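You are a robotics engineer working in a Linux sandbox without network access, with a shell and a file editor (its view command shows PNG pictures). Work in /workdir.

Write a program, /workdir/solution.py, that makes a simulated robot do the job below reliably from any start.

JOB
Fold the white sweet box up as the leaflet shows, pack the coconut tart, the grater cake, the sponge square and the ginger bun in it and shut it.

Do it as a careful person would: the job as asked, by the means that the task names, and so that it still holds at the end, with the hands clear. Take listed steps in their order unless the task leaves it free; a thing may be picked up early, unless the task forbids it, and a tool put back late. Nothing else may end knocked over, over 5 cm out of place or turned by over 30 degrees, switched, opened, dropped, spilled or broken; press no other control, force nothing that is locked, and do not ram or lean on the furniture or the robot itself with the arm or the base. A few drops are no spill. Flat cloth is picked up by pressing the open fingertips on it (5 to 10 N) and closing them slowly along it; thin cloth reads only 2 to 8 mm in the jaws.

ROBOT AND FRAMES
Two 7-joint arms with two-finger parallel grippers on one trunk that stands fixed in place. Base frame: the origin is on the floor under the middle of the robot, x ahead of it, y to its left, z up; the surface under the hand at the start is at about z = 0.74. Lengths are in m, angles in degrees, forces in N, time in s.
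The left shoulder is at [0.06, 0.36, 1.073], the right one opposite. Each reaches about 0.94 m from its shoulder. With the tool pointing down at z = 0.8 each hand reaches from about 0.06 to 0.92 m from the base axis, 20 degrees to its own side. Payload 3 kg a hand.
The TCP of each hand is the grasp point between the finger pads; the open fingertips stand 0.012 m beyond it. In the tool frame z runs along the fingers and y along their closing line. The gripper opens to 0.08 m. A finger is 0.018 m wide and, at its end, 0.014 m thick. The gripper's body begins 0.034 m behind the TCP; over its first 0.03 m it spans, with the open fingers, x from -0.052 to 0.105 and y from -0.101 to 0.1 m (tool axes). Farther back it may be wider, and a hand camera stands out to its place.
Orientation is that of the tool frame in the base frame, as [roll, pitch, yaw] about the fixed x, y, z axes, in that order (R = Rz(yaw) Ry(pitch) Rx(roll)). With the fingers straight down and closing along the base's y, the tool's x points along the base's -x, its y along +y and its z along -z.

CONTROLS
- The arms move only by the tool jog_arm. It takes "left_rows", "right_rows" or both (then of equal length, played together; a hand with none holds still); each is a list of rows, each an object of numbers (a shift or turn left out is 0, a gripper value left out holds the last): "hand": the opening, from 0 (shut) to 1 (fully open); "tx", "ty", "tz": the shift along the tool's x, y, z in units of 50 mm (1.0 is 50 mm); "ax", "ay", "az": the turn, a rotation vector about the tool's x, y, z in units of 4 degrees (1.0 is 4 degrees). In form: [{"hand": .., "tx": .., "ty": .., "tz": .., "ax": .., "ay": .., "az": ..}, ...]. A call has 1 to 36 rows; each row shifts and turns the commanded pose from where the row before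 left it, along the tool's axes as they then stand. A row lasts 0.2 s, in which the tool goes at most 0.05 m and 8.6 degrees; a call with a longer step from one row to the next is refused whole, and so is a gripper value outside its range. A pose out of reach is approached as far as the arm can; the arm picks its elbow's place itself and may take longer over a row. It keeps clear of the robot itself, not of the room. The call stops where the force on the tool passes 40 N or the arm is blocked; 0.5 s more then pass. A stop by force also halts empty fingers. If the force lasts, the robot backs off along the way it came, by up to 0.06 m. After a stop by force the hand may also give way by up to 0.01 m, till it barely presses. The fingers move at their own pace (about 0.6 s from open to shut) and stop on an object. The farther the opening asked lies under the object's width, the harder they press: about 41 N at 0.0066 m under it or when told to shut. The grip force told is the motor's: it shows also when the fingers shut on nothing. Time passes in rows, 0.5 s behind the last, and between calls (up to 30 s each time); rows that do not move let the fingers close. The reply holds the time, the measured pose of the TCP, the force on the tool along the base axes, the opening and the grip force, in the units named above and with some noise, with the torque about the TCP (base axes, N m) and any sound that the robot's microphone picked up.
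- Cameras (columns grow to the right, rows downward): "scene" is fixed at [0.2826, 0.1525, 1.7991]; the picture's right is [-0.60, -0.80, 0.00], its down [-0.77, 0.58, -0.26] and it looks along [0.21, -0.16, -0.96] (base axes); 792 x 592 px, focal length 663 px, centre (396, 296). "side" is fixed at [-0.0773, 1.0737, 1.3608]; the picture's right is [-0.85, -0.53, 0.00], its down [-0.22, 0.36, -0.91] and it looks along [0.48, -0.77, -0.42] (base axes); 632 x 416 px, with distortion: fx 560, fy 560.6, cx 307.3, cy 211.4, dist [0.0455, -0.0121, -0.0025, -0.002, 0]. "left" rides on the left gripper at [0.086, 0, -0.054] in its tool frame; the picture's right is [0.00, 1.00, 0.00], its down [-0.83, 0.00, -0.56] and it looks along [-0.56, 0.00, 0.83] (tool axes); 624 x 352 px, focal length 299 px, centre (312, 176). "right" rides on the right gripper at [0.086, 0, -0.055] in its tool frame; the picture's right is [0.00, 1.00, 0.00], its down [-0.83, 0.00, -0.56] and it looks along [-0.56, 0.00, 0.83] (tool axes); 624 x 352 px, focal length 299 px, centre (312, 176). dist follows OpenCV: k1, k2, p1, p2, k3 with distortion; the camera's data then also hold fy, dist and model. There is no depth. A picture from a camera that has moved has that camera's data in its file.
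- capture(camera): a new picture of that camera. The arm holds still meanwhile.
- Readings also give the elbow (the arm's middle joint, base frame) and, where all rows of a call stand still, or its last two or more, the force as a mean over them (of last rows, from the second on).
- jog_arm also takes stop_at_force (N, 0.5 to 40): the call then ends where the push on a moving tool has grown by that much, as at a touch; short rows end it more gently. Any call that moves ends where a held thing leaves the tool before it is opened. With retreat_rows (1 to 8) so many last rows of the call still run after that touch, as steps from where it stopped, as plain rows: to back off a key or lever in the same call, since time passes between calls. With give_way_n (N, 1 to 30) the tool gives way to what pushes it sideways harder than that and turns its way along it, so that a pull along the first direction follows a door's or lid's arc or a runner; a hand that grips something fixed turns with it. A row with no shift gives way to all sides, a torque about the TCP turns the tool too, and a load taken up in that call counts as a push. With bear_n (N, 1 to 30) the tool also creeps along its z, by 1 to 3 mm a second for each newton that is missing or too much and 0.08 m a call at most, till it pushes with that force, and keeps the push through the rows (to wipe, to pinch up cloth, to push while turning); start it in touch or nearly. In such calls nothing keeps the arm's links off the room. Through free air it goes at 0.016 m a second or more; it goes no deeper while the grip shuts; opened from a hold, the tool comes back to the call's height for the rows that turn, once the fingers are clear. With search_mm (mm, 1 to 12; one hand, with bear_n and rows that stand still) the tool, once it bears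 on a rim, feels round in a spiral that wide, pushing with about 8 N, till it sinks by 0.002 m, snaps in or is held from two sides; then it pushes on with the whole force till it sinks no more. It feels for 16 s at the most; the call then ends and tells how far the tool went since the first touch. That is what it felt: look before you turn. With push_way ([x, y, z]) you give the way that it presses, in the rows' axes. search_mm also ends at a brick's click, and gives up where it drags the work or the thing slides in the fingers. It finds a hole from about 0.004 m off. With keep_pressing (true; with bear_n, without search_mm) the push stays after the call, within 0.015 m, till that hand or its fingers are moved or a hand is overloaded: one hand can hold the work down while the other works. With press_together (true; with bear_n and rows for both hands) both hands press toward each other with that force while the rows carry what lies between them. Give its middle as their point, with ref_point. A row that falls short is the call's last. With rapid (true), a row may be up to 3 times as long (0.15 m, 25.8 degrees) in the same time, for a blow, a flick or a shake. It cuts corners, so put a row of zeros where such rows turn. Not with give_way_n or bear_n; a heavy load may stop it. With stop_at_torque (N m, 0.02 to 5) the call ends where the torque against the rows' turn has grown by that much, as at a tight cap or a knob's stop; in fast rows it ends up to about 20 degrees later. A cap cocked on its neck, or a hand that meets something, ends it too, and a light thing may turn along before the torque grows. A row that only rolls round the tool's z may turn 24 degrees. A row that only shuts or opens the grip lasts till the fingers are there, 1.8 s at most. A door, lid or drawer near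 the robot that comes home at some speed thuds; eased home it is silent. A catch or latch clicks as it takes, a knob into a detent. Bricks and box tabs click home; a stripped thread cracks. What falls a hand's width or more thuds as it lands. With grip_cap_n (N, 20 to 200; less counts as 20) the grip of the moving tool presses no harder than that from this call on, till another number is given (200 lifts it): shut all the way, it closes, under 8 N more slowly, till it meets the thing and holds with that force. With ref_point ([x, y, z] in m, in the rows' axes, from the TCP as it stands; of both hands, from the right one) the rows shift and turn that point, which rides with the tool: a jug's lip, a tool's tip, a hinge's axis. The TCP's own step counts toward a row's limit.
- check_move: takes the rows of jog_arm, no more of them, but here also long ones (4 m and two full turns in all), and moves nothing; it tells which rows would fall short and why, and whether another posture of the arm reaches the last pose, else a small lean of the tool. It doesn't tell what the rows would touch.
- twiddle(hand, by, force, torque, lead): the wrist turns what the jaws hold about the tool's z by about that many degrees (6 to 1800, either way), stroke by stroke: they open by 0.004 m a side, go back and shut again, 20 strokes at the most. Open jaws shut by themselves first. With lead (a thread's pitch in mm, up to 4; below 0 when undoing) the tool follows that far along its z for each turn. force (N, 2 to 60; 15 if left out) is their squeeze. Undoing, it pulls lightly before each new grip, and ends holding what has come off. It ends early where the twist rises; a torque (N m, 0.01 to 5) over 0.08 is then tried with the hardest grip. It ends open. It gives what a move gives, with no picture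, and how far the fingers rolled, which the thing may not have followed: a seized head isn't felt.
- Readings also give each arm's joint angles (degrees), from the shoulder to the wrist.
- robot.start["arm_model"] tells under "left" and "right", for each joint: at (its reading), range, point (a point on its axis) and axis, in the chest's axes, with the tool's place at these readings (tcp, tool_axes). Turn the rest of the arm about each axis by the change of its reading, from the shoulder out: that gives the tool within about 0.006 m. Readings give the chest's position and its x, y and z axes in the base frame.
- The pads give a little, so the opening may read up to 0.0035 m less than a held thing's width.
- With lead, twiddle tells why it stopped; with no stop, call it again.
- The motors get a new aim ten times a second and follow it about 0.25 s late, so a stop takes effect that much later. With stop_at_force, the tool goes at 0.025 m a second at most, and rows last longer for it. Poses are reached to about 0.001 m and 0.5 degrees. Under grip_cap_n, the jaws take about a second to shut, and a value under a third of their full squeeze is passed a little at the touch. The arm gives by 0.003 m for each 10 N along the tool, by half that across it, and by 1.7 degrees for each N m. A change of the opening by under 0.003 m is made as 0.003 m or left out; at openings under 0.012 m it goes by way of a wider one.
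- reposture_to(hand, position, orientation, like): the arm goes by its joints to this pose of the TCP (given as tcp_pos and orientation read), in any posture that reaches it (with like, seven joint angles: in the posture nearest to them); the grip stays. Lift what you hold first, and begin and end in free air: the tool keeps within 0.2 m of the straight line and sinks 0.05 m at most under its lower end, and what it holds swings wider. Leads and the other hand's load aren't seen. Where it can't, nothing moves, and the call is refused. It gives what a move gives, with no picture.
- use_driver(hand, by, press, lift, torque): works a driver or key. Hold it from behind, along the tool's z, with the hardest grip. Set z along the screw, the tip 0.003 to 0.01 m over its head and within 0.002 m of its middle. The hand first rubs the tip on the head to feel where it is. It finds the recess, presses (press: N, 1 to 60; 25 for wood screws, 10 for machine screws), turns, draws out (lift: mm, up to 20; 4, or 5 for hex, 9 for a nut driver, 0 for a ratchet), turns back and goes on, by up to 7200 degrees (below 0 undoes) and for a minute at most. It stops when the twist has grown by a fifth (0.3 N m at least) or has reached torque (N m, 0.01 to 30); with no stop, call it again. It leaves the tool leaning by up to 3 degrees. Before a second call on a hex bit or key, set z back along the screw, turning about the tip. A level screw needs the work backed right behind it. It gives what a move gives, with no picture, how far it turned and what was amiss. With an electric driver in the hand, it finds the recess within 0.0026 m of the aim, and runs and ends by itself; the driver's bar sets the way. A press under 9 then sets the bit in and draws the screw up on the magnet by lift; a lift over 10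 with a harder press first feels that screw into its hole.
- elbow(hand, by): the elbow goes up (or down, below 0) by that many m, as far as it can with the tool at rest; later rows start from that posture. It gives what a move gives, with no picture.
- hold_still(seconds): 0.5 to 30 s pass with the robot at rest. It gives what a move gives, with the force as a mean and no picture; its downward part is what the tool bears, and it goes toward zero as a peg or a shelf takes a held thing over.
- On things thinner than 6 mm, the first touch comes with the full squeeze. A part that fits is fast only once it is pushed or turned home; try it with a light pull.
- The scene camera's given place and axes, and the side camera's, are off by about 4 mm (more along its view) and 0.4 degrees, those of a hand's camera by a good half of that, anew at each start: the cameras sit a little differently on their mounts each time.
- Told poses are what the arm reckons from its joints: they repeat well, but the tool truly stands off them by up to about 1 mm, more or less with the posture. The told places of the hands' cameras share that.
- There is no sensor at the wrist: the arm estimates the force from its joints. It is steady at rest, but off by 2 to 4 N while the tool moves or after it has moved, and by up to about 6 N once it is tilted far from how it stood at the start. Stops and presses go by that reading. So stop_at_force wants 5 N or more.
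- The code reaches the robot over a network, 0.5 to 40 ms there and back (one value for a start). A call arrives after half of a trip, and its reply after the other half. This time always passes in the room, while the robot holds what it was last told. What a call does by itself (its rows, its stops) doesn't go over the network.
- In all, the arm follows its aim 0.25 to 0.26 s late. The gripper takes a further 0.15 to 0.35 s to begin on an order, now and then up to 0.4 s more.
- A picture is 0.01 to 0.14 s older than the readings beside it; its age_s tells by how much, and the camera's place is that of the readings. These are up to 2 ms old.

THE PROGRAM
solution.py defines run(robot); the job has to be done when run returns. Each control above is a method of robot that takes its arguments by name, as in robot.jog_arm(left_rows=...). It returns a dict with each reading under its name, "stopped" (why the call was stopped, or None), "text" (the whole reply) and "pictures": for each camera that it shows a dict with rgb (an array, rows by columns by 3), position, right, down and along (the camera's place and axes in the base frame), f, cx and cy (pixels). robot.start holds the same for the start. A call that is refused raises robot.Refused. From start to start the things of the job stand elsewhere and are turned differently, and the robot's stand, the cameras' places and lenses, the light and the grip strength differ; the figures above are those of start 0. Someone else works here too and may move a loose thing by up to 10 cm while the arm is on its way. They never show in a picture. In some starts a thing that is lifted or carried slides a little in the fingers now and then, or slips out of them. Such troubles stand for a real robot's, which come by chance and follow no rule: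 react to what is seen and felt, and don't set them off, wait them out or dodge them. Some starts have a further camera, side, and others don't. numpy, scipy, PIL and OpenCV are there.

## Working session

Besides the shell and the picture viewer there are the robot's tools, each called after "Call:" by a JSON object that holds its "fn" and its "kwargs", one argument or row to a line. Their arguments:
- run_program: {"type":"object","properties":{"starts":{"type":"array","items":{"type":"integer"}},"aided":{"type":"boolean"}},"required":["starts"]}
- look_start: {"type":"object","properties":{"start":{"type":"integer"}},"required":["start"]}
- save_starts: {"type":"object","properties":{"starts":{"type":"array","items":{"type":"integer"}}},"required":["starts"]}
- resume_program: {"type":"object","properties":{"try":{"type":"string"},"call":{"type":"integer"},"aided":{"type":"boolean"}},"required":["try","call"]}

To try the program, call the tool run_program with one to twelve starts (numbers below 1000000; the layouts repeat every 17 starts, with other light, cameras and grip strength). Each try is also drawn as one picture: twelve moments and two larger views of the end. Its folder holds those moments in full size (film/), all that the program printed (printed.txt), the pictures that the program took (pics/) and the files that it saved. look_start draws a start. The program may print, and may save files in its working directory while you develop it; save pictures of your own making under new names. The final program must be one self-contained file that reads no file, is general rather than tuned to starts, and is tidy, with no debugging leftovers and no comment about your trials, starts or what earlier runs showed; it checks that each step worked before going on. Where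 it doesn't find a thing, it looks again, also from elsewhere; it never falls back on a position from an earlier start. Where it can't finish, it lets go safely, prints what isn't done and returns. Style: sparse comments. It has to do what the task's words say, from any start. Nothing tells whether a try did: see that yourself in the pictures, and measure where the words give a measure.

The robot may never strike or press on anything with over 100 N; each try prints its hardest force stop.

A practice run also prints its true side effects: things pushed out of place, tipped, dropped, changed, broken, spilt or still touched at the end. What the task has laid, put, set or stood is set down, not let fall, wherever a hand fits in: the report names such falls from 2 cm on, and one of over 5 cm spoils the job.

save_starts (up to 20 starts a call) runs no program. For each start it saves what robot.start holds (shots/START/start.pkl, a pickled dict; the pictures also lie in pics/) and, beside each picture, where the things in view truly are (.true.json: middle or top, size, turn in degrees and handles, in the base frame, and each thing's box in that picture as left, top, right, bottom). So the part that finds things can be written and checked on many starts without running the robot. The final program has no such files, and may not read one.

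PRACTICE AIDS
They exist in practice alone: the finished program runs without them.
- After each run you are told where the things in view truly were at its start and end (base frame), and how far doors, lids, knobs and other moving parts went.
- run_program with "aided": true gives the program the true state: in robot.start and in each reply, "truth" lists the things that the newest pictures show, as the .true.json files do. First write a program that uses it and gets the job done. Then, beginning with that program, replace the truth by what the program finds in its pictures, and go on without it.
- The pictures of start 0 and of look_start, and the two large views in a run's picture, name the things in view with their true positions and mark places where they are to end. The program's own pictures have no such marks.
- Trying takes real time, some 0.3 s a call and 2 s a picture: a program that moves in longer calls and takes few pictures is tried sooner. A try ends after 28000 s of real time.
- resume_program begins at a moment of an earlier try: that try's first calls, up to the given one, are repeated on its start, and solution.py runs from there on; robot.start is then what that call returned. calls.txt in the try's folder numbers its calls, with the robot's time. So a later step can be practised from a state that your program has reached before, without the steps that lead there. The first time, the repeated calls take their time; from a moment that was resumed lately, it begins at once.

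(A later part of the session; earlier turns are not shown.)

```bash
cd /workdir; cat src/c_sight.py
```

```text
# ---------------------------------------------------------------- seeing

# log(red / green) and log(green / blue), less those of the table as the same camera sees it
HUES = {'table': (0, 0), 'card': (-0.59, -0.08), 'wood': (-0.36, 0.24), 'brown': (-0.16, 0.33),
        'pink': (0.11, -0.37), 'yellow': (-0.34, 0.73), 'dull brown': (-0.21, 0.17)}
LENS = V(86, 0, -54)
SLOPE = 26.8
HALO = 0.95


def grid(*axes):
    return np.stack(np.meshgrid(*axes, indexing='ij'), -1).reshape(-1, len(axes)).astype(float)


def prism(outline, low, high):
    return np.array([(*p, z) for p in outline for z in (low, high)], float)


def disc(r):
    return [(r * cosd(a), r * sind(a)) for a in range(0, 360, 15)]


def oblong(a, b):
    return grid((-a / 2, a / 2), (-b / 2, b / 2))


# name: (the part of it that has its colours, these, openings to try on it, its place in the box)
BROWN = ('brown', 'dull brown')
SWEETS = {'coconut tart': (prism(disc(20.5), 19, 19), BROWN, (55, 48.6, 45.5), (34, 36)),
          'grater cake': (prism(oblong(43, 43), 17, 20), ['pink'], (50, 43.8, 40), (-34, 36)),
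          'sponge square': (prism(oblong(45.5, 45.5), 0, 19), ['yellow'], (51, 44.9, 41.8), (34, -32)),
          'ginger bun': (np.vstack([prism(disc(25.5), 0, 12), prism(disc(21), 20, 20)]), BROWN, (55, 48.6, 45.5), (-34, -32))}


class View:
    """A picture whose pixels are sorted by hue.

    fix holds the camera's shift and turn and its arm's joint offsets, casts the table's hue in its pictures so far."""

    def __init__(self, camera, picture, fix, screws, casts):
        self.camera, self.fix, self.screws = camera, fix, screws
        self.eye = 1000 * V(*picture['position'])
        self.axes = np.array([picture[k] for k in ('right', 'down', 'along')], float).T
        self.f, self.centre = picture['f'], V(picture['cx'], picture['cy']) - 0.5
        rgb = cv2.GaussianBlur(np.float32(picture['rgb']), (0, 0), 0.8) + 3
        hue = np.log(rgb[..., :2] / rgb[..., 1:])
        red = (hue[..., 0] > 0.48) & (np.abs(hue[..., 1] - 0.12) < 0.15)
        if red.mean() > 0.02:
            casts.append(np.median(hue[red], 0))
        cast = np.median(casts, 0)
        self.kind = np.argmin([((hue - np.float32(cast + h)) ** 2).sum(-1) for h in HUES.values()], 0)
        self.tint = np.float32(rgb[..., 0] - rgb[..., 1] * np.exp(cast[0] + HUES['card'][0]))
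        self.clear, self.over = rgb[..., 0] > 30, None

    def project(self, P, fix=None):
        """Pixels and depths of points."""
        fix = self.fix if fix is None else fix
        twist = fix[..., 6:] @ self.screws
        d = (P - np.cross(twist[..., :3], P) - twist[..., 3:] - self.eye) @ self.axes - fix[..., :3]
        d = d - np.cross(np.radians(fix[..., 3:6]), d)
        depth = np.maximum(d[..., 2], 10)
        return np.clip(self.centre + self.f * d[..., :2] / depth[..., None], -9e3, 9e3), depth

    def cover(self, solids):
        """The pixels that some convex solids cover."""
        mask = np.zeros(self.kind.shape, np.uint8)
        for P in solids:
            pixels, depth = self.project(P)
            if depth.min() <= 10:
                pixels, depth = self.project((P + (P[:, None] - P) * np.linspace(0, 1, 12)[:, None, None, None]).reshape(-1, 3))
            if depth.max() > 10:
                cv2.fillConvexPoly(mask, cv2.convexHull(np.int32(16 * pixels[depth > 10])), 1, shift=4)
        return mask > 0

    def hide(self, centres, radii):
        """Blank out what some balls cover."""
        rows, columns = self.kind.shape
        pixels = grid(np.arange(1.5, rows, 4), np.arange(1.5, columns, 4))[:, ::-1]
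        rays = np.c_[pixels - self.centre, np.full(len(pixels), self.f)] @ self.axes.T
        rays /= np.linalg.norm(rays, axis=1, keepdims=True)
        d = centres - self.eye
        hit = (rays @ d.T > np.sqrt(np.maximum((d * d).sum(1) - radii ** 2, 0))).any(1)
        self.clear &= cv2.resize(np.uint8(hit).reshape(len(np.arange(1.5, rows, 4)), -1), (columns, rows)) == 0

    def votes(self, *kinds):
        """1 where one of these kinds shows, -1 where another does, 0 where nothing can be seen."""
        return np.float32(np.where(np.isin(self.kind, [list(HUES).index(k) for k in kinds]), 1, -1) * self.clear)

    def areas(self, scale):
        """Each pixel's area: above 0 for card over the table, below 0 for bare table away from the card's cut edges."""
        card, table = self.votes('card') > 0, cv2.erode(np.uint8(self.votes('table') > 0), np.ones((5, 5)))
        bare = table * (cv2.distanceTransform(np.uint8(~card), cv2.DIST_L2, 3) > 3 * scale)
        return (np.float32(self.over & card) - bare) / scale ** 2

    @staticmethod
    def read(image, pixels, smooth=False):
        flat = np.float32(pixels).reshape(-1, pixels.shape[-2], 2)
        values = cv2.remap(np.float32(image), flat, None, cv2.INTER_LINEAR if smooth else cv2.INTER_NEAREST)
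        return values.reshape(pixels.shape[:-1])

    def outline(self, points, solids):
        """The rim points on the silhouette: their pixels, outward normals, pixels to the mm and noise in mm.

        Where the card's brown cut face shows, the edge is seen in the middle of that."""
        pixels, depth = self.project(points)
        p, ahead, mate, middle = pixels.transpose(1, 0, 2)
        scale = self.f / depth[:, 0]
        run = np.linalg.norm(ahead - p, axis=1)
        normal = (ahead - p)[:, ::-1] * (1, -1) / (run[:, None] + 1e-9)
        normal *= np.sign(((p - middle) * normal).sum(1))[:, None]
        probe = p[:, None] + normal[:, None] * V(-3, 2, 3.5, 5)[:, None]
        thick = ((p - mate) * normal).sum(1)
        keep = ((thick >= 0) & (run > 0.5 * scale) & (depth[:, 0] > 40)
                & self.read(self.clear, probe).all(1) & ~self.read(self.cover(solids), probe[:, 1:]).any(1))
        out = np.cross(points[:, 1] - points[:, 0], points[:, 2] - points[:, 0])
        cut = thick * (((points[:, 0] - points[:, 3]) * out).sum(1) * ((self.eye - points[:, 0]) * out).sum(1) > 0)
        p = p - normal * np.minimum(cut / 2, 1.6)[:, None]
        noise = np.hypot(0.7, np.maximum(0.5, 0.35 * cut) / scale)
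        return np.flatnonzero(keep), p[keep], normal[keep], scale[keep], noise[keep]

    def belied(self, p, normal, scale):
        """Where the table shows inside a supposed edge, or card on the table outside it."""
        probe = p[:, None] + normal[:, None] * (np.outer(scale, (-4, 3)) + (-1, 2))[..., None]
        return ((self.read(self.kind, probe) == [list(HUES).index(k) for k in ('table', 'card')])
                * self.read(self.over, probe)).any(1)

    def edges(self, p, normal, reach):
        """How far along each normal the card gives way to a coloured ground; nan where it doesn't."""
        steps = np.arange(-26, 26.1, 0.5)
        line = p[:, None] + normal[:, None] * steps[:, None]
        tint = self.read(self.tint, line, True)
        rise, inner, at_ = tint[:, 6:] - tint[:, :-6], tint[:, :-6], steps[3:-3]
        clear = self.read(self.clear, line)
        good = (np.abs(at_) <= reach[:, None] + 1) & (inner < rise) & (clear[:, 6:] * clear[:, :-6] > 0)
        k = np.argmax(rise * good * (1 - 0.3 * np.abs(at_) / reach[:, None]), 1).clip(4, len(at_) - 5)
        near = k[:, None] + np.arange(-4, 5)
        top = np.take_along_axis(rise, near, 1)
        weight = np.maximum(top - 0.7 * top.max(1, keepdims=True), 0) + 1e-9
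        found = (top[:, 4] > 12) & good[np.arange(len(k)), k]
        return np.where(found, (at_[near] * weight).sum(1) / weight.sum(1) - HALO, np.nan)


def ballot(views, *kinds):
    return [view.votes(*kinds) for view in views]


class Eyes(Arms):
    """Keeps track of the box, of its crease angles and of what stands round it."""

    def __init__(self, robot):
        super().__init__(robot)
        self.angles = dict.fromkeys(CREASES, 0.0)
        self.doubt = dict.fromkeys(CREASES, 0.3)
        self.top, self.sweets, self.laden, self.holder = None, {}, None, None
        self.casts = {camera: [V(0.63, 0.11)] for camera in CAMERAS}
        self.trust = block_diag(*map(self.first_trust, CAMERAS))

    def first_trust(self, camera):
        """The inverse covariance of a camera's fix: an arm's joints may be off, but its tool is not, much."""
        mount = (4 if camera == 'scene' else 2.5) * V(1, 1, 1.5, 0.1, 0.1, 0.1)
        trust = np.diag(np.r_[mount, np.full(7, 0.25)] ** -2)
        if camera in HANDS:
            w, v = np.split(screws(camera, self.joints(camera)), 2, 1)
            shift = (np.cross(w, self.aim[camera][0]) + v) / 0.8
            trust[6:, 6:] += shift @ shift.T
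        return trust

    def view(self, camera):
        view = View(camera, self.call('capture', camera=camera)['pictures'][camera], self.fix[camera],
                    screws(camera, self.joints(camera)) if camera in HANDS else np.zeros((7, 6)), self.casts[camera])
        for hand in HANDS:
            if hand != camera:
                view.hide(balls(hand, self.joints(hand))[:-8], BALL_R[:-8] + 8)
            p, R = self.true(hand, self.measured(hand))
            finger = np.vstack([grid((-11, 11), (-2, 16), [14]), grid((-15, 15), (-2, 32), [-30])])
            parts = [(finger + (0, self.width(hand) / 2, 0)) * (1, s, 1) for s in (1, -1)]
            parts += [prism(disc(34), -2, 24)] * (hand == self.laden)
            view.clear &= ~view.cover([p + P @ R.T for P in parts])
        return view

    def views(self, *cameras):
        return self.blind([self.view(camera) for camera in cameras])

    def blind(self, views):
        """Mark the table in the pictures and blank out the leaflet: it and the floor look like the card."""
        x, low, high = self.top
        for view in views:
            view.over = view.cover([grid((x + 8, 1100), (low + 10, high - 10), [self.table])])
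            if 'leaflet' in self.things:
                centre, axes, half = self.things['leaflet']
                view.clear &= ~view.cover([centre + (grid(*[(-1, 1)] * 3) * (half + (0, 12, 6))) @ axes.T])
        return views

    def solids(self, angles):
        return [self.origin + P @ self.axes.T for P in corners(angles).values()]

    def search(self, views, votes, inside, outside, *ranges):
        """Where, within ranges of x, y and yaw, a pattern of points fits the pictures best, and how well."""
        points = np.vstack([inside, outside])
        weight = np.r_[np.full(len(inside), 0.5 / len(inside)), np.full(len(outside), -0.5 / len(outside))]
        axes = [np.arange(low, high + 1, step) for (low, high), step in zip(ranges, (15, 15, 7))]
        for steps in [(4, 4, 2)] * 6 + [(1, 1, 0.5), None]:
            places = grid(axes[0], axes[1], [self.table])[:, None]
            scores = np.array([sum(view.read(vote, view.project(places + points @ Rz(yaw).T)[0]) @ weight
                                   for view, vote in zip(views, votes)) for yaw in axes[2]])
            i, j = np.nonzero(scores > scores.max() - 1e-6)
            best = np.c_[places[j, 0, :2], axes[2][i]]
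            best = best[np.argmin(np.linalg.norm(best - best.mean(0), axis=1))]
            axes = steps and [b + step * np.arange(-3, 4) for b, step in zip(best, steps)]
        return best, scores.max()

    def search_box(self, views, *ranges):
        parts = corners(self.angles).values()
        inside = np.vstack([P.mean(0) + (P[:len(P) // 2] - P.mean(0)) * k for P in parts for k in (0.35, 0.75)])
        plan = np.zeros((400, 400), np.uint8)
        for P in parts:
            cv2.fillConvexPoly(plan, cv2.convexHull(np.int32(P[:, :2] / 2 + 200)), 1)
        ring = cv2.findContours(cv2.dilate(plan, np.ones((13, 13))), cv2.RETR_EXTERNAL, cv2.CHAIN_APPROX_NONE)[0][0]
        ring = 2.0 * (ring[::10, 0] - 200)
        self.spot = self.search(views, ballot(views, 'card'), inside, np.c_[ring, np.zeros(len(ring))], *ranges)[0]

    def scan(self, views, name):
        """Set a crease to the angle at which the box covers most card and least table."""
        middle = self.origin + self.axes @ corners(self.angles)[name].mean(0)
        votes = [view.areas(view.f / np.linalg.norm(middle - view.eye)) for view in views]
        usual = self.angles[name]
        self.angles[name] = max([usual, *range(0, 113, 7)], key=lambda a: -8 * abs(a - usual) + sum(
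            vote[view.cover(solids)].sum() for solids in [self.solids({**self.angles, name: a})]
            for view, vote in zip(views, votes)))

    def rim(self, states):
        """The rim points in the base frame for each row of x, y, yaw and crease angles."""
        angles = dict(zip(CREASES, states[:, 3:].T))
        T = hinge(np.zeros(3), Rz(states[:, 2]))
        T[:, :2, 3], T[:, 2, 3] = states[:, :2], self.table
        return np.stack([T @ folded(name, angles) for name in PANELS], 1)[..., :3, :]

    def fit(self, views, loose=(), slack=20.0):
        """Fit the box's silhouette to the edges in the pictures; gives the share of it that was found."""
        n = 3 + len(CREASES)
        state = prior = np.r_[self.spot, list(self.angles.values()), np.ravel(list(self.fix.values()))]
        sigma = np.r_[slack, slack, 0.4 * slack, [15 if c in loose else self.doubt[c] for c in CREASES]]
        root = block_diag(np.diag(1 / sigma), cholesky(self.trust))
        for reach in (10, 7, 5, 3, 2, 2):
            states = state + np.vstack([0 * state, 0.01 * np.eye(len(state))])
            self.adjust(state[n:])
            T = self.rim(states[:, :n])
            points = np.einsum('nij,nkj->nki', T[0, RIM_PANEL], RIM)
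            solids = [P @ M[:, :3].T + M[:, 3] for P, M in zip(SLABS.values(), T[0])]
            A, b, hits, faults = [root], [root @ (prior - state)], 0, 0
            for view in views:
                index, p, normal, scale, noise = view.outline(points, solids)
                if not len(index):
                    continue
                miss = view.edges(p, normal, np.clip(reach * scale, 2, 22)) / scale
                hit = np.abs(miss) < 2.5 * noise
                hits, faults = hits + hit.sum(), faults + (view.belied(p, normal, scale) & ~hit).sum()
                k = n + 13 * CAMERAS.index(view.camera)
                moves = view.project(np.einsum('snij,nj->sni', T[:, RIM_PANEL[index]], RIM[index, 0]),
                                     states[:, None, k:k + 13])[0]
                J = ((moves[1:] - moves[0]) * normal).sum(-1).T / 0.01 / scale[:, None]
                weight = np.nan_to_num(1 / (2 * noise) / np.hypot(1, miss / np.maximum(0.4 * reach, noise)))
                A.append(J * weight[:, None])
                b.append(np.nan_to_num(miss) * weight)
            A = np.vstack(A)
            spread = np.linalg.inv(A.T @ A)
            state = state + spread @ A.T @ np.concatenate(b)
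        self.spot, self.angles = state[:3], dict(zip(CREASES, np.maximum(state[3:n], LEAST)))
        self.spread = dict(zip(('x', 'y', 'yaw', *CREASES), np.sqrt(np.diag(spread))))
        self.lesson = state[n:], np.linalg.inv(spread[n:, n:])
        self.adjust(prior[n:])
        return hits / (hits + faults + 5)

    def adjust(self, fixes):
        for camera, fix in zip(CAMERAS, fixes.reshape(3, -1)):
            self.fix[camera][:] = fix

    def learn(self, weight):
        """Take over, with some weight, what the last fit tells of the cameras and the arms."""
        (fixes, trust), old = self.lesson, np.ravel(list(self.fix.values()))
        self.trust += weight * (trust - self.trust)
        self.adjust(old + np.linalg.solve(self.trust, weight * trust @ (fixes - old)))

    def look(self, *cameras, loose=(), views=None):
        """Measure the box, and anew the loose creases; gives how far it is from where it was thought to be."""
        views = views or self.views(*cameras)
        spot, angles = self.spot.copy(), dict(self.angles)
        for attempt in range(3):
            slack = 1.2 if self.holder and not attempt else 20
            if attempt:
                self.spot, self.angles = spot.copy(), dict(angles)
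            if attempt == 2:
                self.search_box(views, *[(x - d, x + d) for x, d in zip(spot, (135, 135, 49))])
            for name in loose if attempt else ():
                self.scan(views, name)
            share = self.fit(views, loose, slack)
            if not attempt and share > 0.7 and loose:
                for name in loose:
                    self.scan(views, name)
                share = self.fit(views, loose, slack)
            if share > 0.7:
                self.doubt = {c: min(8 if c in loose else d, 1 + self.spread[c]) for c, d in self.doubt.items()}
                self.learn(0.3 * (share > 0.85))
                self.note_box()
                return np.linalg.norm((self.spot - spot) * (1, 1, 2))
        self.spot, self.angles = spot, angles
        raise Trouble('the box does not look as it should')

    def expect(self, name, angle, doubt=3.0):
        self.angles[name], self.doubt[name] = angle, doubt
        self.note_box()

    def note_box(self):
        parts = corners(self.angles)
        for name, names in (('lid', LID), ('tray', set(PANELS) - set(LID))):
            P = np.vstack([parts[k] for k in names])
            low, high = P.min(0), P.max(0) + (0, 0, 15)
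            self.things[name] = self.origin + self.axes @ (low + high) / 2, self.axes, (high - low) / 2

    def find_leaflet(self, views):
        up = V(sind(SLOPE), 0, cosd(SLOPE))
        inside = grid([0], np.linspace(-195, 195, 14), [0])[:, None] + np.outer((12, 35, 90, 150), up)
        ends = grid([0], (-226, 226), [0])[:, None] + np.outer(np.linspace(0, 150, 10), up)
        outside = np.vstack([grid([-12], np.linspace(-200, 200, 30), [0]), ends.reshape(-1, 3)])
        (x, y, yaw), score = self.search(views, ballot(views, 'card'), inside.reshape(-1, 3), outside,
                                         (self.top[0] + 250, 1050), (-250, 600), (-35, 35))
        if score > 0.4:
            axes = Rz(yaw) @ Ry(SLOPE)
            self.things['leaflet'] = V(x, y, self.table) + axes @ (20, 0, 150), axes, V(20, 210, 150)
        return score > 0.4

    def find_board(self, views):
        inside = grid((-38, 0, 38), np.linspace(-154, 154, 14), [12])
        outside = np.vstack([grid((-60, 60), np.linspace(-150, 150, 14), [3]), grid((-30, 0, 30), (-195, -175, 175, 195), [3])])
        (x, y, yaw), score = self.search(views, ballot(views, 'wood', 'pink', 'yellow', *BROWN), inside, outside,
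                                         (self.top[0] + 40, 900), (-500, 250), (0, 180))
        if score > 0.4:
            self.things['board'] = V(x, y, self.table + 6), Rz(yaw), V(47.5, 162.5, 6)
        return score > 0.4

    def find_top(self, views):
        """Note the table's near edge and its two ends."""
        def floor(P):
            return np.any([view.read(view.votes('wood'), view.project(P)[0]) > 0 for view in views], 0)

        def votes(x, y):
            P = grid(x, y, [self.table]).reshape(len(x), len(y), 3)
            seen = np.any([view.read(view.votes('table'), view.project(P)[0]) > 0 for view in views], 0)
            return np.where(floor(P), -1, seen)

        x, y = np.arange(150, 650, 4), np.arange(0, 1100, 10)
        edge = x[np.argmin(np.cumsum(votes(x, y[:50] - 100).sum(1)))] + 2.0
        ends = [s * y[np.argmax(np.cumsum(votes(edge + np.arange(30, 300, 15), s * y).sum(0)))] for s in (-1, 1)]
        self.top = edge, *ends

    def in_box(self, point):
        u, v, _ = np.abs(self.axes.T @ (V(*point[:2], self.table) - self.origin))
        return u < 66 and v < 66

    def ground(self, x, y):
        """The height of what a sweet stands on there."""
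        on_board = 'board' in self.things and block_gap(V(x, y, self.table + 6), [self.things['board']]) < 0
        return self.table + (3 if self.in_box((x, y)) else 12 if on_board else 0)

    def find_sweet(self, views, name, around=None):
        """Look for a sweet all over the table, or round a point; notes where it stands and how it is turned."""
        ranges = [(c - 30, c + 30) for c in around[:2]] if around is not None else [(self.top[0], 950), (-600, 600)]
        shape, colours = SWEETS[name][:2]
        inside, outside = prism(disc(13)[::3] + disc(6)[::6], 26, 26)[::2], prism(disc(40)[::2], 26, 26)[::2]
        votes = ballot(views, *colours)

        def masks(spot, size=1.0):
            solid = V(*spot[:2], self.ground(*spot[:2])) + shape * (size, size, 1) @ Rz(spot[2]).T
            return [view.cover([solid]) for view in views]

        def tally(spot, size):
            covered = np.concatenate([vote[mask] for vote, mask in zip(votes, masks(spot, size))])
            return V((covered > 0).sum(), (covered < 0).sum())

        def lead(spot):
            return tally(spot, 1.0) @ (1, -1)

        for _ in range(3):
            spot, score = self.search(views, votes, inside, outside, *ranges, (0, 0))
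            if score < 0.55:
                break
            for step in (4, 2, 1, 0.5):
                spot = max((V(*spot[:2], spot[2] + a) for a in np.arange(-4, 5) * 2.5 * step), key=lead)
                for _ in range(4):
                    spot = max((spot + step * V(*d, 0) for d in ((0, 0), (1, 0), (-1, 0), (0, 1), (0, -1))), key=lead)
            own, wide = tally(spot, 1.0), tally(spot, 1.3)
            fill, spill = own[0] / (own.sum() + 1), (wide - own)[0] / ((wide - own).sum() + 1)
            log('  find', name, spot, round(score, 2), round(fill, 2), round(spill, 2))  #D
            if colours is not BROWN or fill > 0.78 and spill < 0.35:
                point, turn = V(*spot[:2], self.ground(*spot[:2])), spot[2] * (colours is not BROWN)
                self.sweets[name], self.things[name] = (point, turn), (point + (0, 0, 10), Rz(turn), V(23, 23, 10))
                return True
            votes = [np.where(mask, -1, vote) for vote, mask in zip(votes, masks(spot, 1.5))]
        return False
```

```bash
cd /workdir; sed -n 1,480p src/d_steps.py
```

```text
# ---------------------------------------------------------------- poses on the box
# A "ways" function gives the variants of one hand's job: for each key, the poses that it has to pass.

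def gaze(point, yaw, distance, lean=0.0):
    """The pose from which the hand's camera looks at a point, facing yaw."""
    return at(point, LENS + distance * V(-0.56, 0, 0.83), tool(yaw, lean))


def foot(u, v, z, R, width=0):
    """The pose with the lowest corner of the fingertips at height z and their middle over (u, v)."""
    drop = 9 * abs(R[2, 0]) + (width / 2 + 14) * abs(R[2, 1])
    return at((u, v, z + drop), (0, 0, 12), R)


def raised(pose, z=80):
    return V(*pose[0][:2], z), pose[1]


def from_above(*poses, height=70):
    return [moved(poses[0], dz=height), *poses]


def hold_ways(places, yaws, leans, width=70, z=3):
    """Ways to press the card down with the fingertips."""
    return {(u, v, yaw, lean, roll): from_above(foot(u, v, z, tool(yaw, lean, roll), width))
            for u, v in places for yaw in yaws for lean, roll in leans}


class Crease:
    """A crease on the table at (u, v), whose panel lies toward yaw when flat; roll turns the hand round."""

    def __init__(self, u, v, yaw, length, roll=0):
        self.point, self.axes, self.length, self.roll = V(u, v, 1.5), Rz(yaw), length, roll

    def pose(self, out, up, lean, across=0.0, depth=12.0):
        """The jaws close across the crease; (out, up) is where the point (across, depth) of the tool goes."""
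        lean = Ry(lean)
        p = V(out, 0, up) - lean @ V(across, 0, -depth)
        return self.point + self.axes @ p, self.axes @ lean @ tool(-90, 0, self.roll)

    def pad(self, a, squeeze):
        """The outer pad of the open jaws pressing on the panel's edge."""
        return self.pose(self.length * cosd(a) + 1.5 * sind(a) - squeeze, self.length * sind(a) - 3.5, 3, 37)

    def bite(self, a, lean, depth):
        """The panel's edge between the jaws, which need not lie along it."""
        slant = abs(90 - lean - a)
        r = self.length - (depth + 3 * sind(slant)) / cosd(slant) / 2
        return self.pose(r * cosd(a), r * sind(a), lean, 0, 12 - depth / 2)

    def pinch(self, a, depth=11):
        return moved(self.bite(a, 90 - a, depth), dz=2)

    def lay(self, a, lean, push, width, r):
        """The outer fingertip on the back of a panel that is bent far over."""
        return self.pose(r * cosd(a) + 1.5 * sind(a), r * sind(a) - 1.5 * cosd(a) - push, lean, width / 2)


ROLLS = (0, 180)


def side(s, roll, v=0):
    return Crease(81.5 * s, v, 90 - 90 * s, 48.5, roll)


def front_end(roll):
    return Crease(0, -135.5, -90, 52.5, roll)


def front_wall(roll, v, z, across=0.0):
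    return Crease(0, 0, -90, 0, roll).pose(-v, z - 1.5, 0, across)


def flap(roll):
    return Crease(0, 298, 90, 40, roll)


def wing(s, roll):
    return Crease(77 * s, 235, 90 - 90 * s, 41, roll)


def stroke_ways():
    return {r: from_above(c.pad(0, -6), c.pad(0, 7), c.pad(50, 2)) for r in ROLLS for c in [side(1, r, 25)]}


def flip_ways(s):
    return {(r, top): from_above(c.bite(22, 22, 11), c.pinch(70), c.pinch(top))
            for top in (122, 110) for r in ROLLS for c in [side(s, r)]}


def tilted(crease, a):
    """The far side is held upright and lifted, so that the base turns up about the near side's crease."""
    return moved(crease.pinch(90), 163 * (cosd(a) - 1), 0, 163 * sind(a))


def tilt_ways():
    return {r: from_above(c.pinch(70), c.pinch(90), tilted(c, 46)) for r in ROLLS for c in [side(1, r, 22)]}


def overfold_pose(s, yaw, a):
    """The shut fingers push a side far over."""
    u = 81.5 + (14 if yaw % 180 else 9) + 39 * cosd(a) + 1.5 * sind(a)
    return V(s * u, 10, 13.5 + 39 * sind(a) - 1.5 * cosd(a)), tool(yaw)


def overfold_ways(s, start=75):
    return {yaw: from_above(moved(way[0], 32 * s, 0, -6), *way)
            for yaw in (90, -90, 0, 180) for way in [[overfold_pose(s, yaw, a) for a in (start, 110, 166)]]}


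EAR_TOP = {1: 158, -1: 108}


def ear_pose(s, e, roll, a, upright=86, lift=0):
    """The jaws, from above, on the ear at side s and end e."""
    name = f'{SIDES[s]} {ENDS[e]} ear'
    grasp = astride(s * (109 + e + lift), e * (129.5 + 4 * e), 90 - 90 * s, roll)
    return riding(name, {SIDES[s] + ' side': upright, name: a}, grasp)


def ear_ways(s, e, a=-5, upright=86):
    return {r: [ear_pose(s, e, r, a, upright, 60)] + [ear_pose(s, e, r, b, upright) for b in (a, 75, EAR_TOP[e])]
            for r in (90, -90)}


def end_pose(roll, front, top):
    """The jaws on the end of the front wall's strip."""
    return moved(riding('inner', {'front': front, 'top': top}, astride(0, -177, -90, roll + 90)), dz=1)


def front_ways():
    return {r: from_above(c.pad(0, -5), c.pad(0, 7), c.bite(25, 22, 11), end_pose(r, 0, 68), end_pose(r, 78, 32))
            for r in ROLLS for c in [front_end(r)]}


# front wall's angle, bend of the strip beyond it, and how far along that strip the finger is
ROLL_OVER = [(38, 32, 45), (50, 60, 45), (62, 80, 45), (74, 95, 44), (82, 108, 30), (86, 130, 30), (88, 155, 29)]


def roll_pose(roll, front, bend, along):
    """The inner finger pushes the strip over the top, then hooks it down."""
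    top = min(bend - 14, 90)
    _, v, z = spot_on('inner', {'front': front, 'top': top, 'inner': bend - top}, 0, -135.5 - along, 0)
    return front_wall(roll, v - 14 * (front + bend < 180), z, -26)


def roll_ways(front=38, bend=32):
    return {r: from_above(moved(roll_pose(r, front, bend, 45), dv=-16), roll_pose(r, *ROLL_OVER[3]),
                          front_wall(r, -83.5, 5), height=45) for r in ROLLS}


def tipped(pose, a, lift=0.0):
    """The pose when the tray is tipped about its front edge."""
    return moved(about(pose, (0, -88, 0), Rx(a)), dz=lift)


def tray_ways(tip=30):
    """Ways to hold the tray by its front wall."""
    return {(r, lean): from_above(g, tipped(g, tip, tip), g) for lean in (0, 20) for r in ROLLS
            for g in [about(front_wall(r, -83.5, 27.5), (0, -83.5, 40), Ry(-lean))]}


UPRIGHT = V(86, 4, -14)


def flap_pose(roll, back, lid, bend, tip=0, out=0):
    """The jaws on the flap."""
    return tipped(riding('flap', {'back': back, 'lid': lid, 'flap': bend}, astride(0, 323 + out, 90, roll + 90)), tip, tip)


def flap_ways(back=0, lid=0, bend=0):
    tip = max(0, 30 - back - lid)
    return {r: [flap_pose(r, back, lid, bend, tip, 50), flap_pose(r, back, lid, bend, tip), flap_pose(r, *UPRIGHT),
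                c.pinch(70, 15), c.pinch(122, 15), c.pose(-30, 5, 0)] for r in ROLLS for c in [flap(r)]}


def wing_ways(s):
    return {r: [c.pose(35, 130, 0), c.pinch(70, 15), c.pinch(122, 15)] for r in ROLLS for c in [wing(s, r)]}


def behind(total, tip=0):
    """The shut fingers on the outside of the lid, which stands at the angle `total` to the base."""
    R = tool(90, np.interp(total + tip, (35, 55, 90, 130, 180), (55, 45, 30, 22, 8)))
    lid = np.interp(total, (0, 40, 90, 140, 180), (0, 8, 20, 50, 90))
    r = np.interp(total, (0, 90, 140, 180), (130, 148, 140, 135))
    p, P = tipped(riding('lid', {'back': total - lid, 'lid': lid}, (V(0, 135.5 + r, 0), np.eye(3))), tip, tip)
    return at(p - 9 * abs(P[:, 2] @ R[:, 0]) * P[:, 2], (0, 0, 12), R)


def raise_ways(start, tip, top):
    return {0: [moved(behind(start, tip), dv=75, dz=30), behind(start, tip), behind(start + 25, tip), behind(70), behind(top)]}


def rim_ways():
    return {0: from_above(at((0, -88, 51), (0, 0, 12), tool(-90, 35, 180)))}


def cheek(s, back, lid, u, lean):
    """A corner of the shut fingertips on a wing, at the distance u from the middle."""
    R = tool(90 - 102 * s, lean, 180)
    corner = np.sign(R.T @ V(-s, -0.01, 0)) * V(9, 14, 0) + V(0, 0, 12)
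    return at(spot_on('lid', {'back': back, 'lid': lid}, s * u, 263.5, 23.5), corner, R)


LID_PATH = [(62, 28), (75, 36), (82, 46), (86, 58), (88, 72), (89, 77)]


def cheek_ways(s, back=43, lid=17):
    return {lean: from_above(cheek(s, back, lid, 115, lean), cheek(s, back, lid, 77, lean), cheek(s, 80, 40, 77, lean),
                             cheek(s, 88, 72, 77, lean), height=40) for lean in (22, 15)}


def lid_press(lid, yaw):
    return at(spot_on('lid', {'back': 90, 'lid': lid}, 0, 270.5, 0), (0, 0, 12), tool(yaw))


def press_ways(lid=67):
    return {yaw: from_above(lid_press(lid, yaw), lid_press(90, yaw), height=55) for yaw in (0, 180, 90, -90)}


def place_ways():
    return {yaw: [(V(u, 36, z), tool(yaw + 90 * (u < 0))) for u in (34, -34) for z in (110, 23)] for yaw in [45]}


# stage: (the hand that holds, its ways, the ways of each job of the other hand)
PAIRS = {'stroke': ('right', hold_ways([(-45, -45)], (225, 250, 200), [(25, 180), (35, 180)]), stroke_ways()),
         'tilt': ('right', hold_ways([(-104, -45)], (225, 200), [(25, 180)], 0), tilt_ways()),
         'back': ('right', hold_ways([(0, -174)], [-90], [(10, 0), (5, 180)]),
                  *[ways for s in SIDES for ways in (overfold_ways(s), ear_ways(s, 1))]),
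         'front': ('left', hold_ways([(0, 126)], [90], [(18, 180), (25, 0)]),
                   ear_ways(1, -1), ear_ways(-1, -1), front_ways(), roll_ways()),
         'lid': ('right', tray_ways(), flap_ways(), wing_ways(1), wing_ways(-1), raise_ways(-22, 30, 100)),
         'bend': ('right', rim_ways(), raise_ways(20, 0, 135)),
         'shut': ('right', cheek_ways(-1), cheek_ways(1))}
SINGLES = {'far flip': (flip_ways(1), HANDS), 'near flip': (flip_ways(-1), HANDS), 'pack': (place_ways(), ['right'])}


# ---------------------------------------------------------------- handling the card

class Hands(Eyes):
    """Moves that several steps share."""

    def peek(self, hands, point, yaws, distance=330, leans=(0, 20, -12)):
        """Bring a hand's camera to bear on a point of the work frame."""
        ways = {(yaw, lean): [gaze(point, yaw, distance, lean)] for yaw in yaws for lean in leans}
        return self.start(self.choose(ways, hands))

    def arrive(self, plan, loose=()):
        """Go to the plan's first pose and look again from there."""
        hand = self.start(plan, busy=self.holder is not None)
        if self.look(hand, self.holder or 'scene', loose=loose) > 20:
            raise Trouble('the box has been moved')
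        return hand

    def begin(self, ways, loose=()):
        """Choose a way for a job of the free hand, or of either, and go there; gives the hand and the way's key."""
        plan = self.choose(ways, [OTHER[self.holder]], True) if self.holder else self.choose(ways)
        return self.arrive(plan, loose), plan.key

    def pair(self, stage):
        return self.choose_pair(*PAIRS[stage], together=stage == 'shut')

    def hold_down(self, stage, width=70, depth=8):
        plan = self.pair(stage)[0]
        hand = self.arrive(plan)
        self.grip(hand, width)
        self.go(hand, moved(plan.poses[-1], dz=6))
        self.holder = hand
        self.go(hand, moved(plan.poses[-1], dz=-depth), step=3)
        self.st('hold', hand)  #D
        if self.lag(hand)[2] < depth / 3:
            raise Trouble('the fingers do not bear on the card')

    def seize(self, hand, pose, thickness=2, opening=32, back=35):
        """Come in along the fingers and shut them on the card."""
        self.go(hand, (pose[0] - back * pose[1][:, 2], pose[1]), width=opening)
        self.wait(0.5)
        self.go(hand, pose, step=15)
        self.grip(hand, 0)
        self.st('seize', hand)  #D
        self.feel(hand, thickness)

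    def feel(self, hand, thickness=2, slant=2.5):
        if not thickness - 1.2 < self.width(hand) < thickness + slant:
            raise Trouble('the card is not in the jaws')

    def let_go(self, hand, height=70):
        """Free the hand from the card and lift it."""
        if 1 < self.width(hand) < 20:
            self.grip(hand, self.width(hand) + 20)
        p, R = self.pose(hand)
        p = p - 22 * R[:, 2]
        self.go(hand, (p, R), step=6)
        self.go(hand, (p + V(0, 0, height - 20), R))
        self.holder = None if hand == self.holder else self.holder

    def withdraw(self):
        """Let go of everything and put both arms aside."""
        hands = sorted(HANDS, key=lambda hand: hand == self.holder)
        for hand in hands:
            if self.pose(hand)[0][2] < 230:
                self.let_go(hand)
        self.holder = None
        self.park_both()

    def check(self, name, low, high, *cameras, loose=()):
        """Look at a crease that has been worked; it has to rest between two angles."""
        self.look(*cameras, loose=(name, *loose))
        if not low < self.angles[name] < high:
            raise Trouble(f'the {name} rests at {self.angles[name]:.0f} degrees')

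    def drag(self, hand, crease, top):
        """Press a pad against a flat panel's edge and take it up with an even push; gives the pad's inward offset."""
        squeeze = 4.5
        self.go(hand, crease.pad(0, -3), step=3)
        for a in (0, *span(0, min(top, 24), 4), *span(min(top, 24), top, 8)):
            self.go(hand, crease.pad(a, squeeze), step=2.5)
            'drag' in PEEK and self.st('drag %d %.1f' % (a, squeeze), *HANDS)  #D
            squeeze += np.clip(np.interp(a, (16, 28), (3.2, 2.2)) - self.lag(hand) @ crease.axes[:, 0], -1.5, 1)
        return squeeze

    def stroke(self, hand, crease, top):
        """Raise a flat panel by its edge; True if that stayed on the pad.

        Eased down from a first small lift, the edge stays just off the table, so that the pad gets under its corner."""
        self.grip(hand, 74)
        self.go(hand, moved(crease.pad(0, -5), dz=6))
        self.go(hand, crease.pad(0, -4), step=3)
        self.st('table', hand)  #D
        crease.point[2] += np.clip(self.lag(hand)[2] - 2, -1.5, 2)
        squeeze = self.drag(hand, crease, 8)
        self.go(hand, crease.pad(4, squeeze), step=2)
        self.go(hand, crease.pad(4, -3), step=2)
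        self.st('prelude', hand)  #D
        squeeze = self.drag(hand, crease, top)
        self.wait(1.5)
        self.st('stroke', hand)  #D
        held = self.last[hand + '_grip_force'] > 1.2
        self.go(hand, crease.pad(top, min(squeeze, 1)), crease.pad(top * 0.7, -1), crease.pad(top * 0.4, -7), step=6)
        self.shift(hand, dz=50)
        return held

    def flip(self, hand, crease, a):
        """Shut the jaws on a slightly raised panel and lift, so that it turns up between them."""
        lean = min(22, a) if a < 45 else max(90 - a, -20)
        depth = min(11, (crease.length * sind(a) - 1.5 - 14 * sind(lean)) / cosd(lean))
        self.grip(hand, 34)
        self.go(hand, moved(crease.bite(a, lean, depth), dz=8))
        self.go(hand, crease.bite(a, lean, depth), step=3)
        self.grip(hand, 0)
        self.st('shut', hand)  #D
        self.go(hand, *[moved(crease.bite(b, lean, depth), dz=1) for b in span(a - 1, 90 - lean, 10)], step=6)
        self.wait(0.5)
        self.st('flip', hand)  #D
        self.feel(hand, slant=8)
        return 90 - lean, depth

    def swing(self, hand, crease, a, b, depth=11):
        self.go(hand, *[crease.pinch(c, depth) for c in span(a - 0.1, b, 5)], step=8, turn=5)

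    def bend(self, hand, crease, a, top, depth=11):
        """Bend a held panel over, let the crease take a set and ease the panel back; gives its likely angle."""
        self.swing(hand, crease, a, top, depth)
        self.wait(4)
        self.st('bent', hand)  #D
        self.feel(hand, slant=8)
        self.swing(hand, crease, top, 0.6 * top, depth)
        self.let_go(hand)
        return 0.59 * top - 3

    # ------------------------------------------------------------ finding room on the table

    def clearance(self, spot, overhang=15):
        """How far the box would be there from other things, and from hanging too far over the table's edge."""
        P = np.vstack([(C + np.roll(C, 1, 0) * t) / (1 + t) for C in corners(self.angles).values() for t in (0, 0.5, 2)])
        P = V(*spot[:2], self.table) + P @ Rz(spot[2]).T
        others = self.blocks(but=('tray', 'lid', *self.packed))
        x, low, high = self.top
        return min(block_gap(P, others).min(), overhang + min(P[:, 0].min() - x, P[:, 1].min() - low, high - P[:, 1].max()))

    def room(self, spot, stages):
        """The least room that the arms would have for some stages with the box there; failing ones go to the front."""
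        here, self.spot = self.spot, V(*spot)
        try:
            least = np.inf
            for stage in list(stages):
                least = min(least, (self.pair(stage)[0] if stage in PAIRS else self.choose(*SINGLES[stage])).room)
            return least
        except Trouble:
            stages.insert(0, stages.pop(stages.index(stage)))
            return 0
        finally:
            self.spot = here

    def slide_path(self, spot):
        """Spots on a way to another that keeps off other things, or None."""
        least = min(self.clearance(self.spot), 12) - 3
        for via in ((self.spot + spot) / 2, V(*spot[:2], self.spot[2]), V(*self.spot[:2], spot[2]),
                    V(self.spot[0], spot[1], self.spot[2]), V(spot[0], *self.spot[1:])):
            way = [a + (b - a) * t for a, b in ((self.spot, via), (via, spot)) for t in (0.25, 0.5, 0.75, 1)]
            if min(map(self.clearance, way)) > least:
                return way
        return None

    def along(self, pose, spot):
        """Where a pose ends up when it goes with the box to another spot."""
        return self.local((V(*spot[:2], self.table) + Rz(spot[2]) @ pose[0], Rz(spot[2]) @ pose[1]))

    def make_room(self, best, *stages):
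        """Move the box, if need be, to where the arms can do the first of the stages, and if possible all."""
        def fine(spot, stages, margin):
            return self.clearance(spot) > margin - 8 and self.room(spot, stages) > margin

        if fine(self.spot, [stages[0]], 10):
            return
        spots = V(*best) + grid(np.arange(-160, 101, 32), np.arange(-105, 211, 35), np.arange(-36, 37, 12))
        spots = spots[np.argsort([np.linalg.norm((s - best) * (1, 1, 3)) + 0.2 * np.linalg.norm((s - self.spot) * (1, 1, 3))
                                  for s in spots])]
        spots = [spot for spot in spots if self.clearance(spot) > 12][:90]
        for wanted, margin, count in ((list(stages), 15, 20), ([stages[0]], 15, 45), ([stages[0]], 3, 90)):
            if margin < 10 and fine(self.spot, wanted, margin):
                return
            for spot in spots[:count]:
                if fine(spot, wanted, margin) and self.carry(spot):
                    return
        if self.room(self.spot, [stages[0]]) <= 0:
            raise Trouble('there is no room to go on')

    def carry(self, spot):
        """Slide the box to a spot by a side, or by its front wall once that is made; False if there is no way."""
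        way, walled = self.slide_path(spot), self.angles['front'] > 80
        if walled:
            handles = {key: (poses[1], tipped(poses[1], 3, 3)) for key, poses in tray_ways().items()}
        else:
            handles = {(s, r): (g, moved(g, dz=1.5)) for s in SIDES for a in [self.angles[SIDES[s] + ' side']] if a > 50
                       for r in ROLLS for g in [side(s, r, 40).pinch(a, 14)]}
        try:
            plan = way and self.choose({key: from_above(g) + [self.along(up, s) for s in way[1::2]]
                                        for key, (g, up) in handles.items()})
        except Trouble:
            return False
        if not plan:
            return False
        log(self.n, 'carry', self.spot, spot)  #D
        hand, (g, up) = self.arrive(plan), handles[plan.key]
        self.seize(hand, g, 9 if walled else 2)
        self.go(hand, up, *[self.along(up, s) for s in way], self.along(g, spot), step=14, turn=3)
        self.spot = V(*spot)
        self.note_box()
        self.let_go(hand)
        self.look(hand, 'scene')
        return True

    def nudge(self):
        """Push the flat blank by an edge to where its far side can be folded."""
        stages, least = ['far flip', 'stroke'], min(self.clearance(self.spot, 200), 12) - 3
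        for reach in (30, 55, 80, 110, 150):
            for yaw, edge in ((0, (130, 65)), (-90, (0, -191)), (180, (-130, 65)), (90, (0, 338))):
                d = Rz(yaw)[:, 0]
                spot = self.spot - reach * self.axes @ d
                if self.clearance(spot, 130) < least or self.room(spot, stages) < 15:
                    continue
                push = {(lean, r): [foot(*(edge + d[:2] * (9 + k)), z, tool(yaw, lean, r), 76)
                                    for k, z in ((10, 70), (10, 5), (10, 0), (-reach, 0))]
                        for lean in (0, -12) for r in ROLLS}
                try:
                    plan = self.choose(push)
                except Trouble:
                    continue
                log(self.n, 'nudge', yaw, reach)  #D
                hand = self.arrive(plan)
                self.grip(hand, 76)
                self.go(hand, plan.poses[1])
                self.go(hand, plan.poses[2], step=3)
                self.go(hand, plan.poses[3], step=6)
                self.st('nudged', hand)  #D
                self.spot = self.spot - reach * self.axes @ d
                self.go(hand, moved(self.pose(hand), *(5 * d[:2]), 5), moved(self.pose(hand), dz=70))
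```

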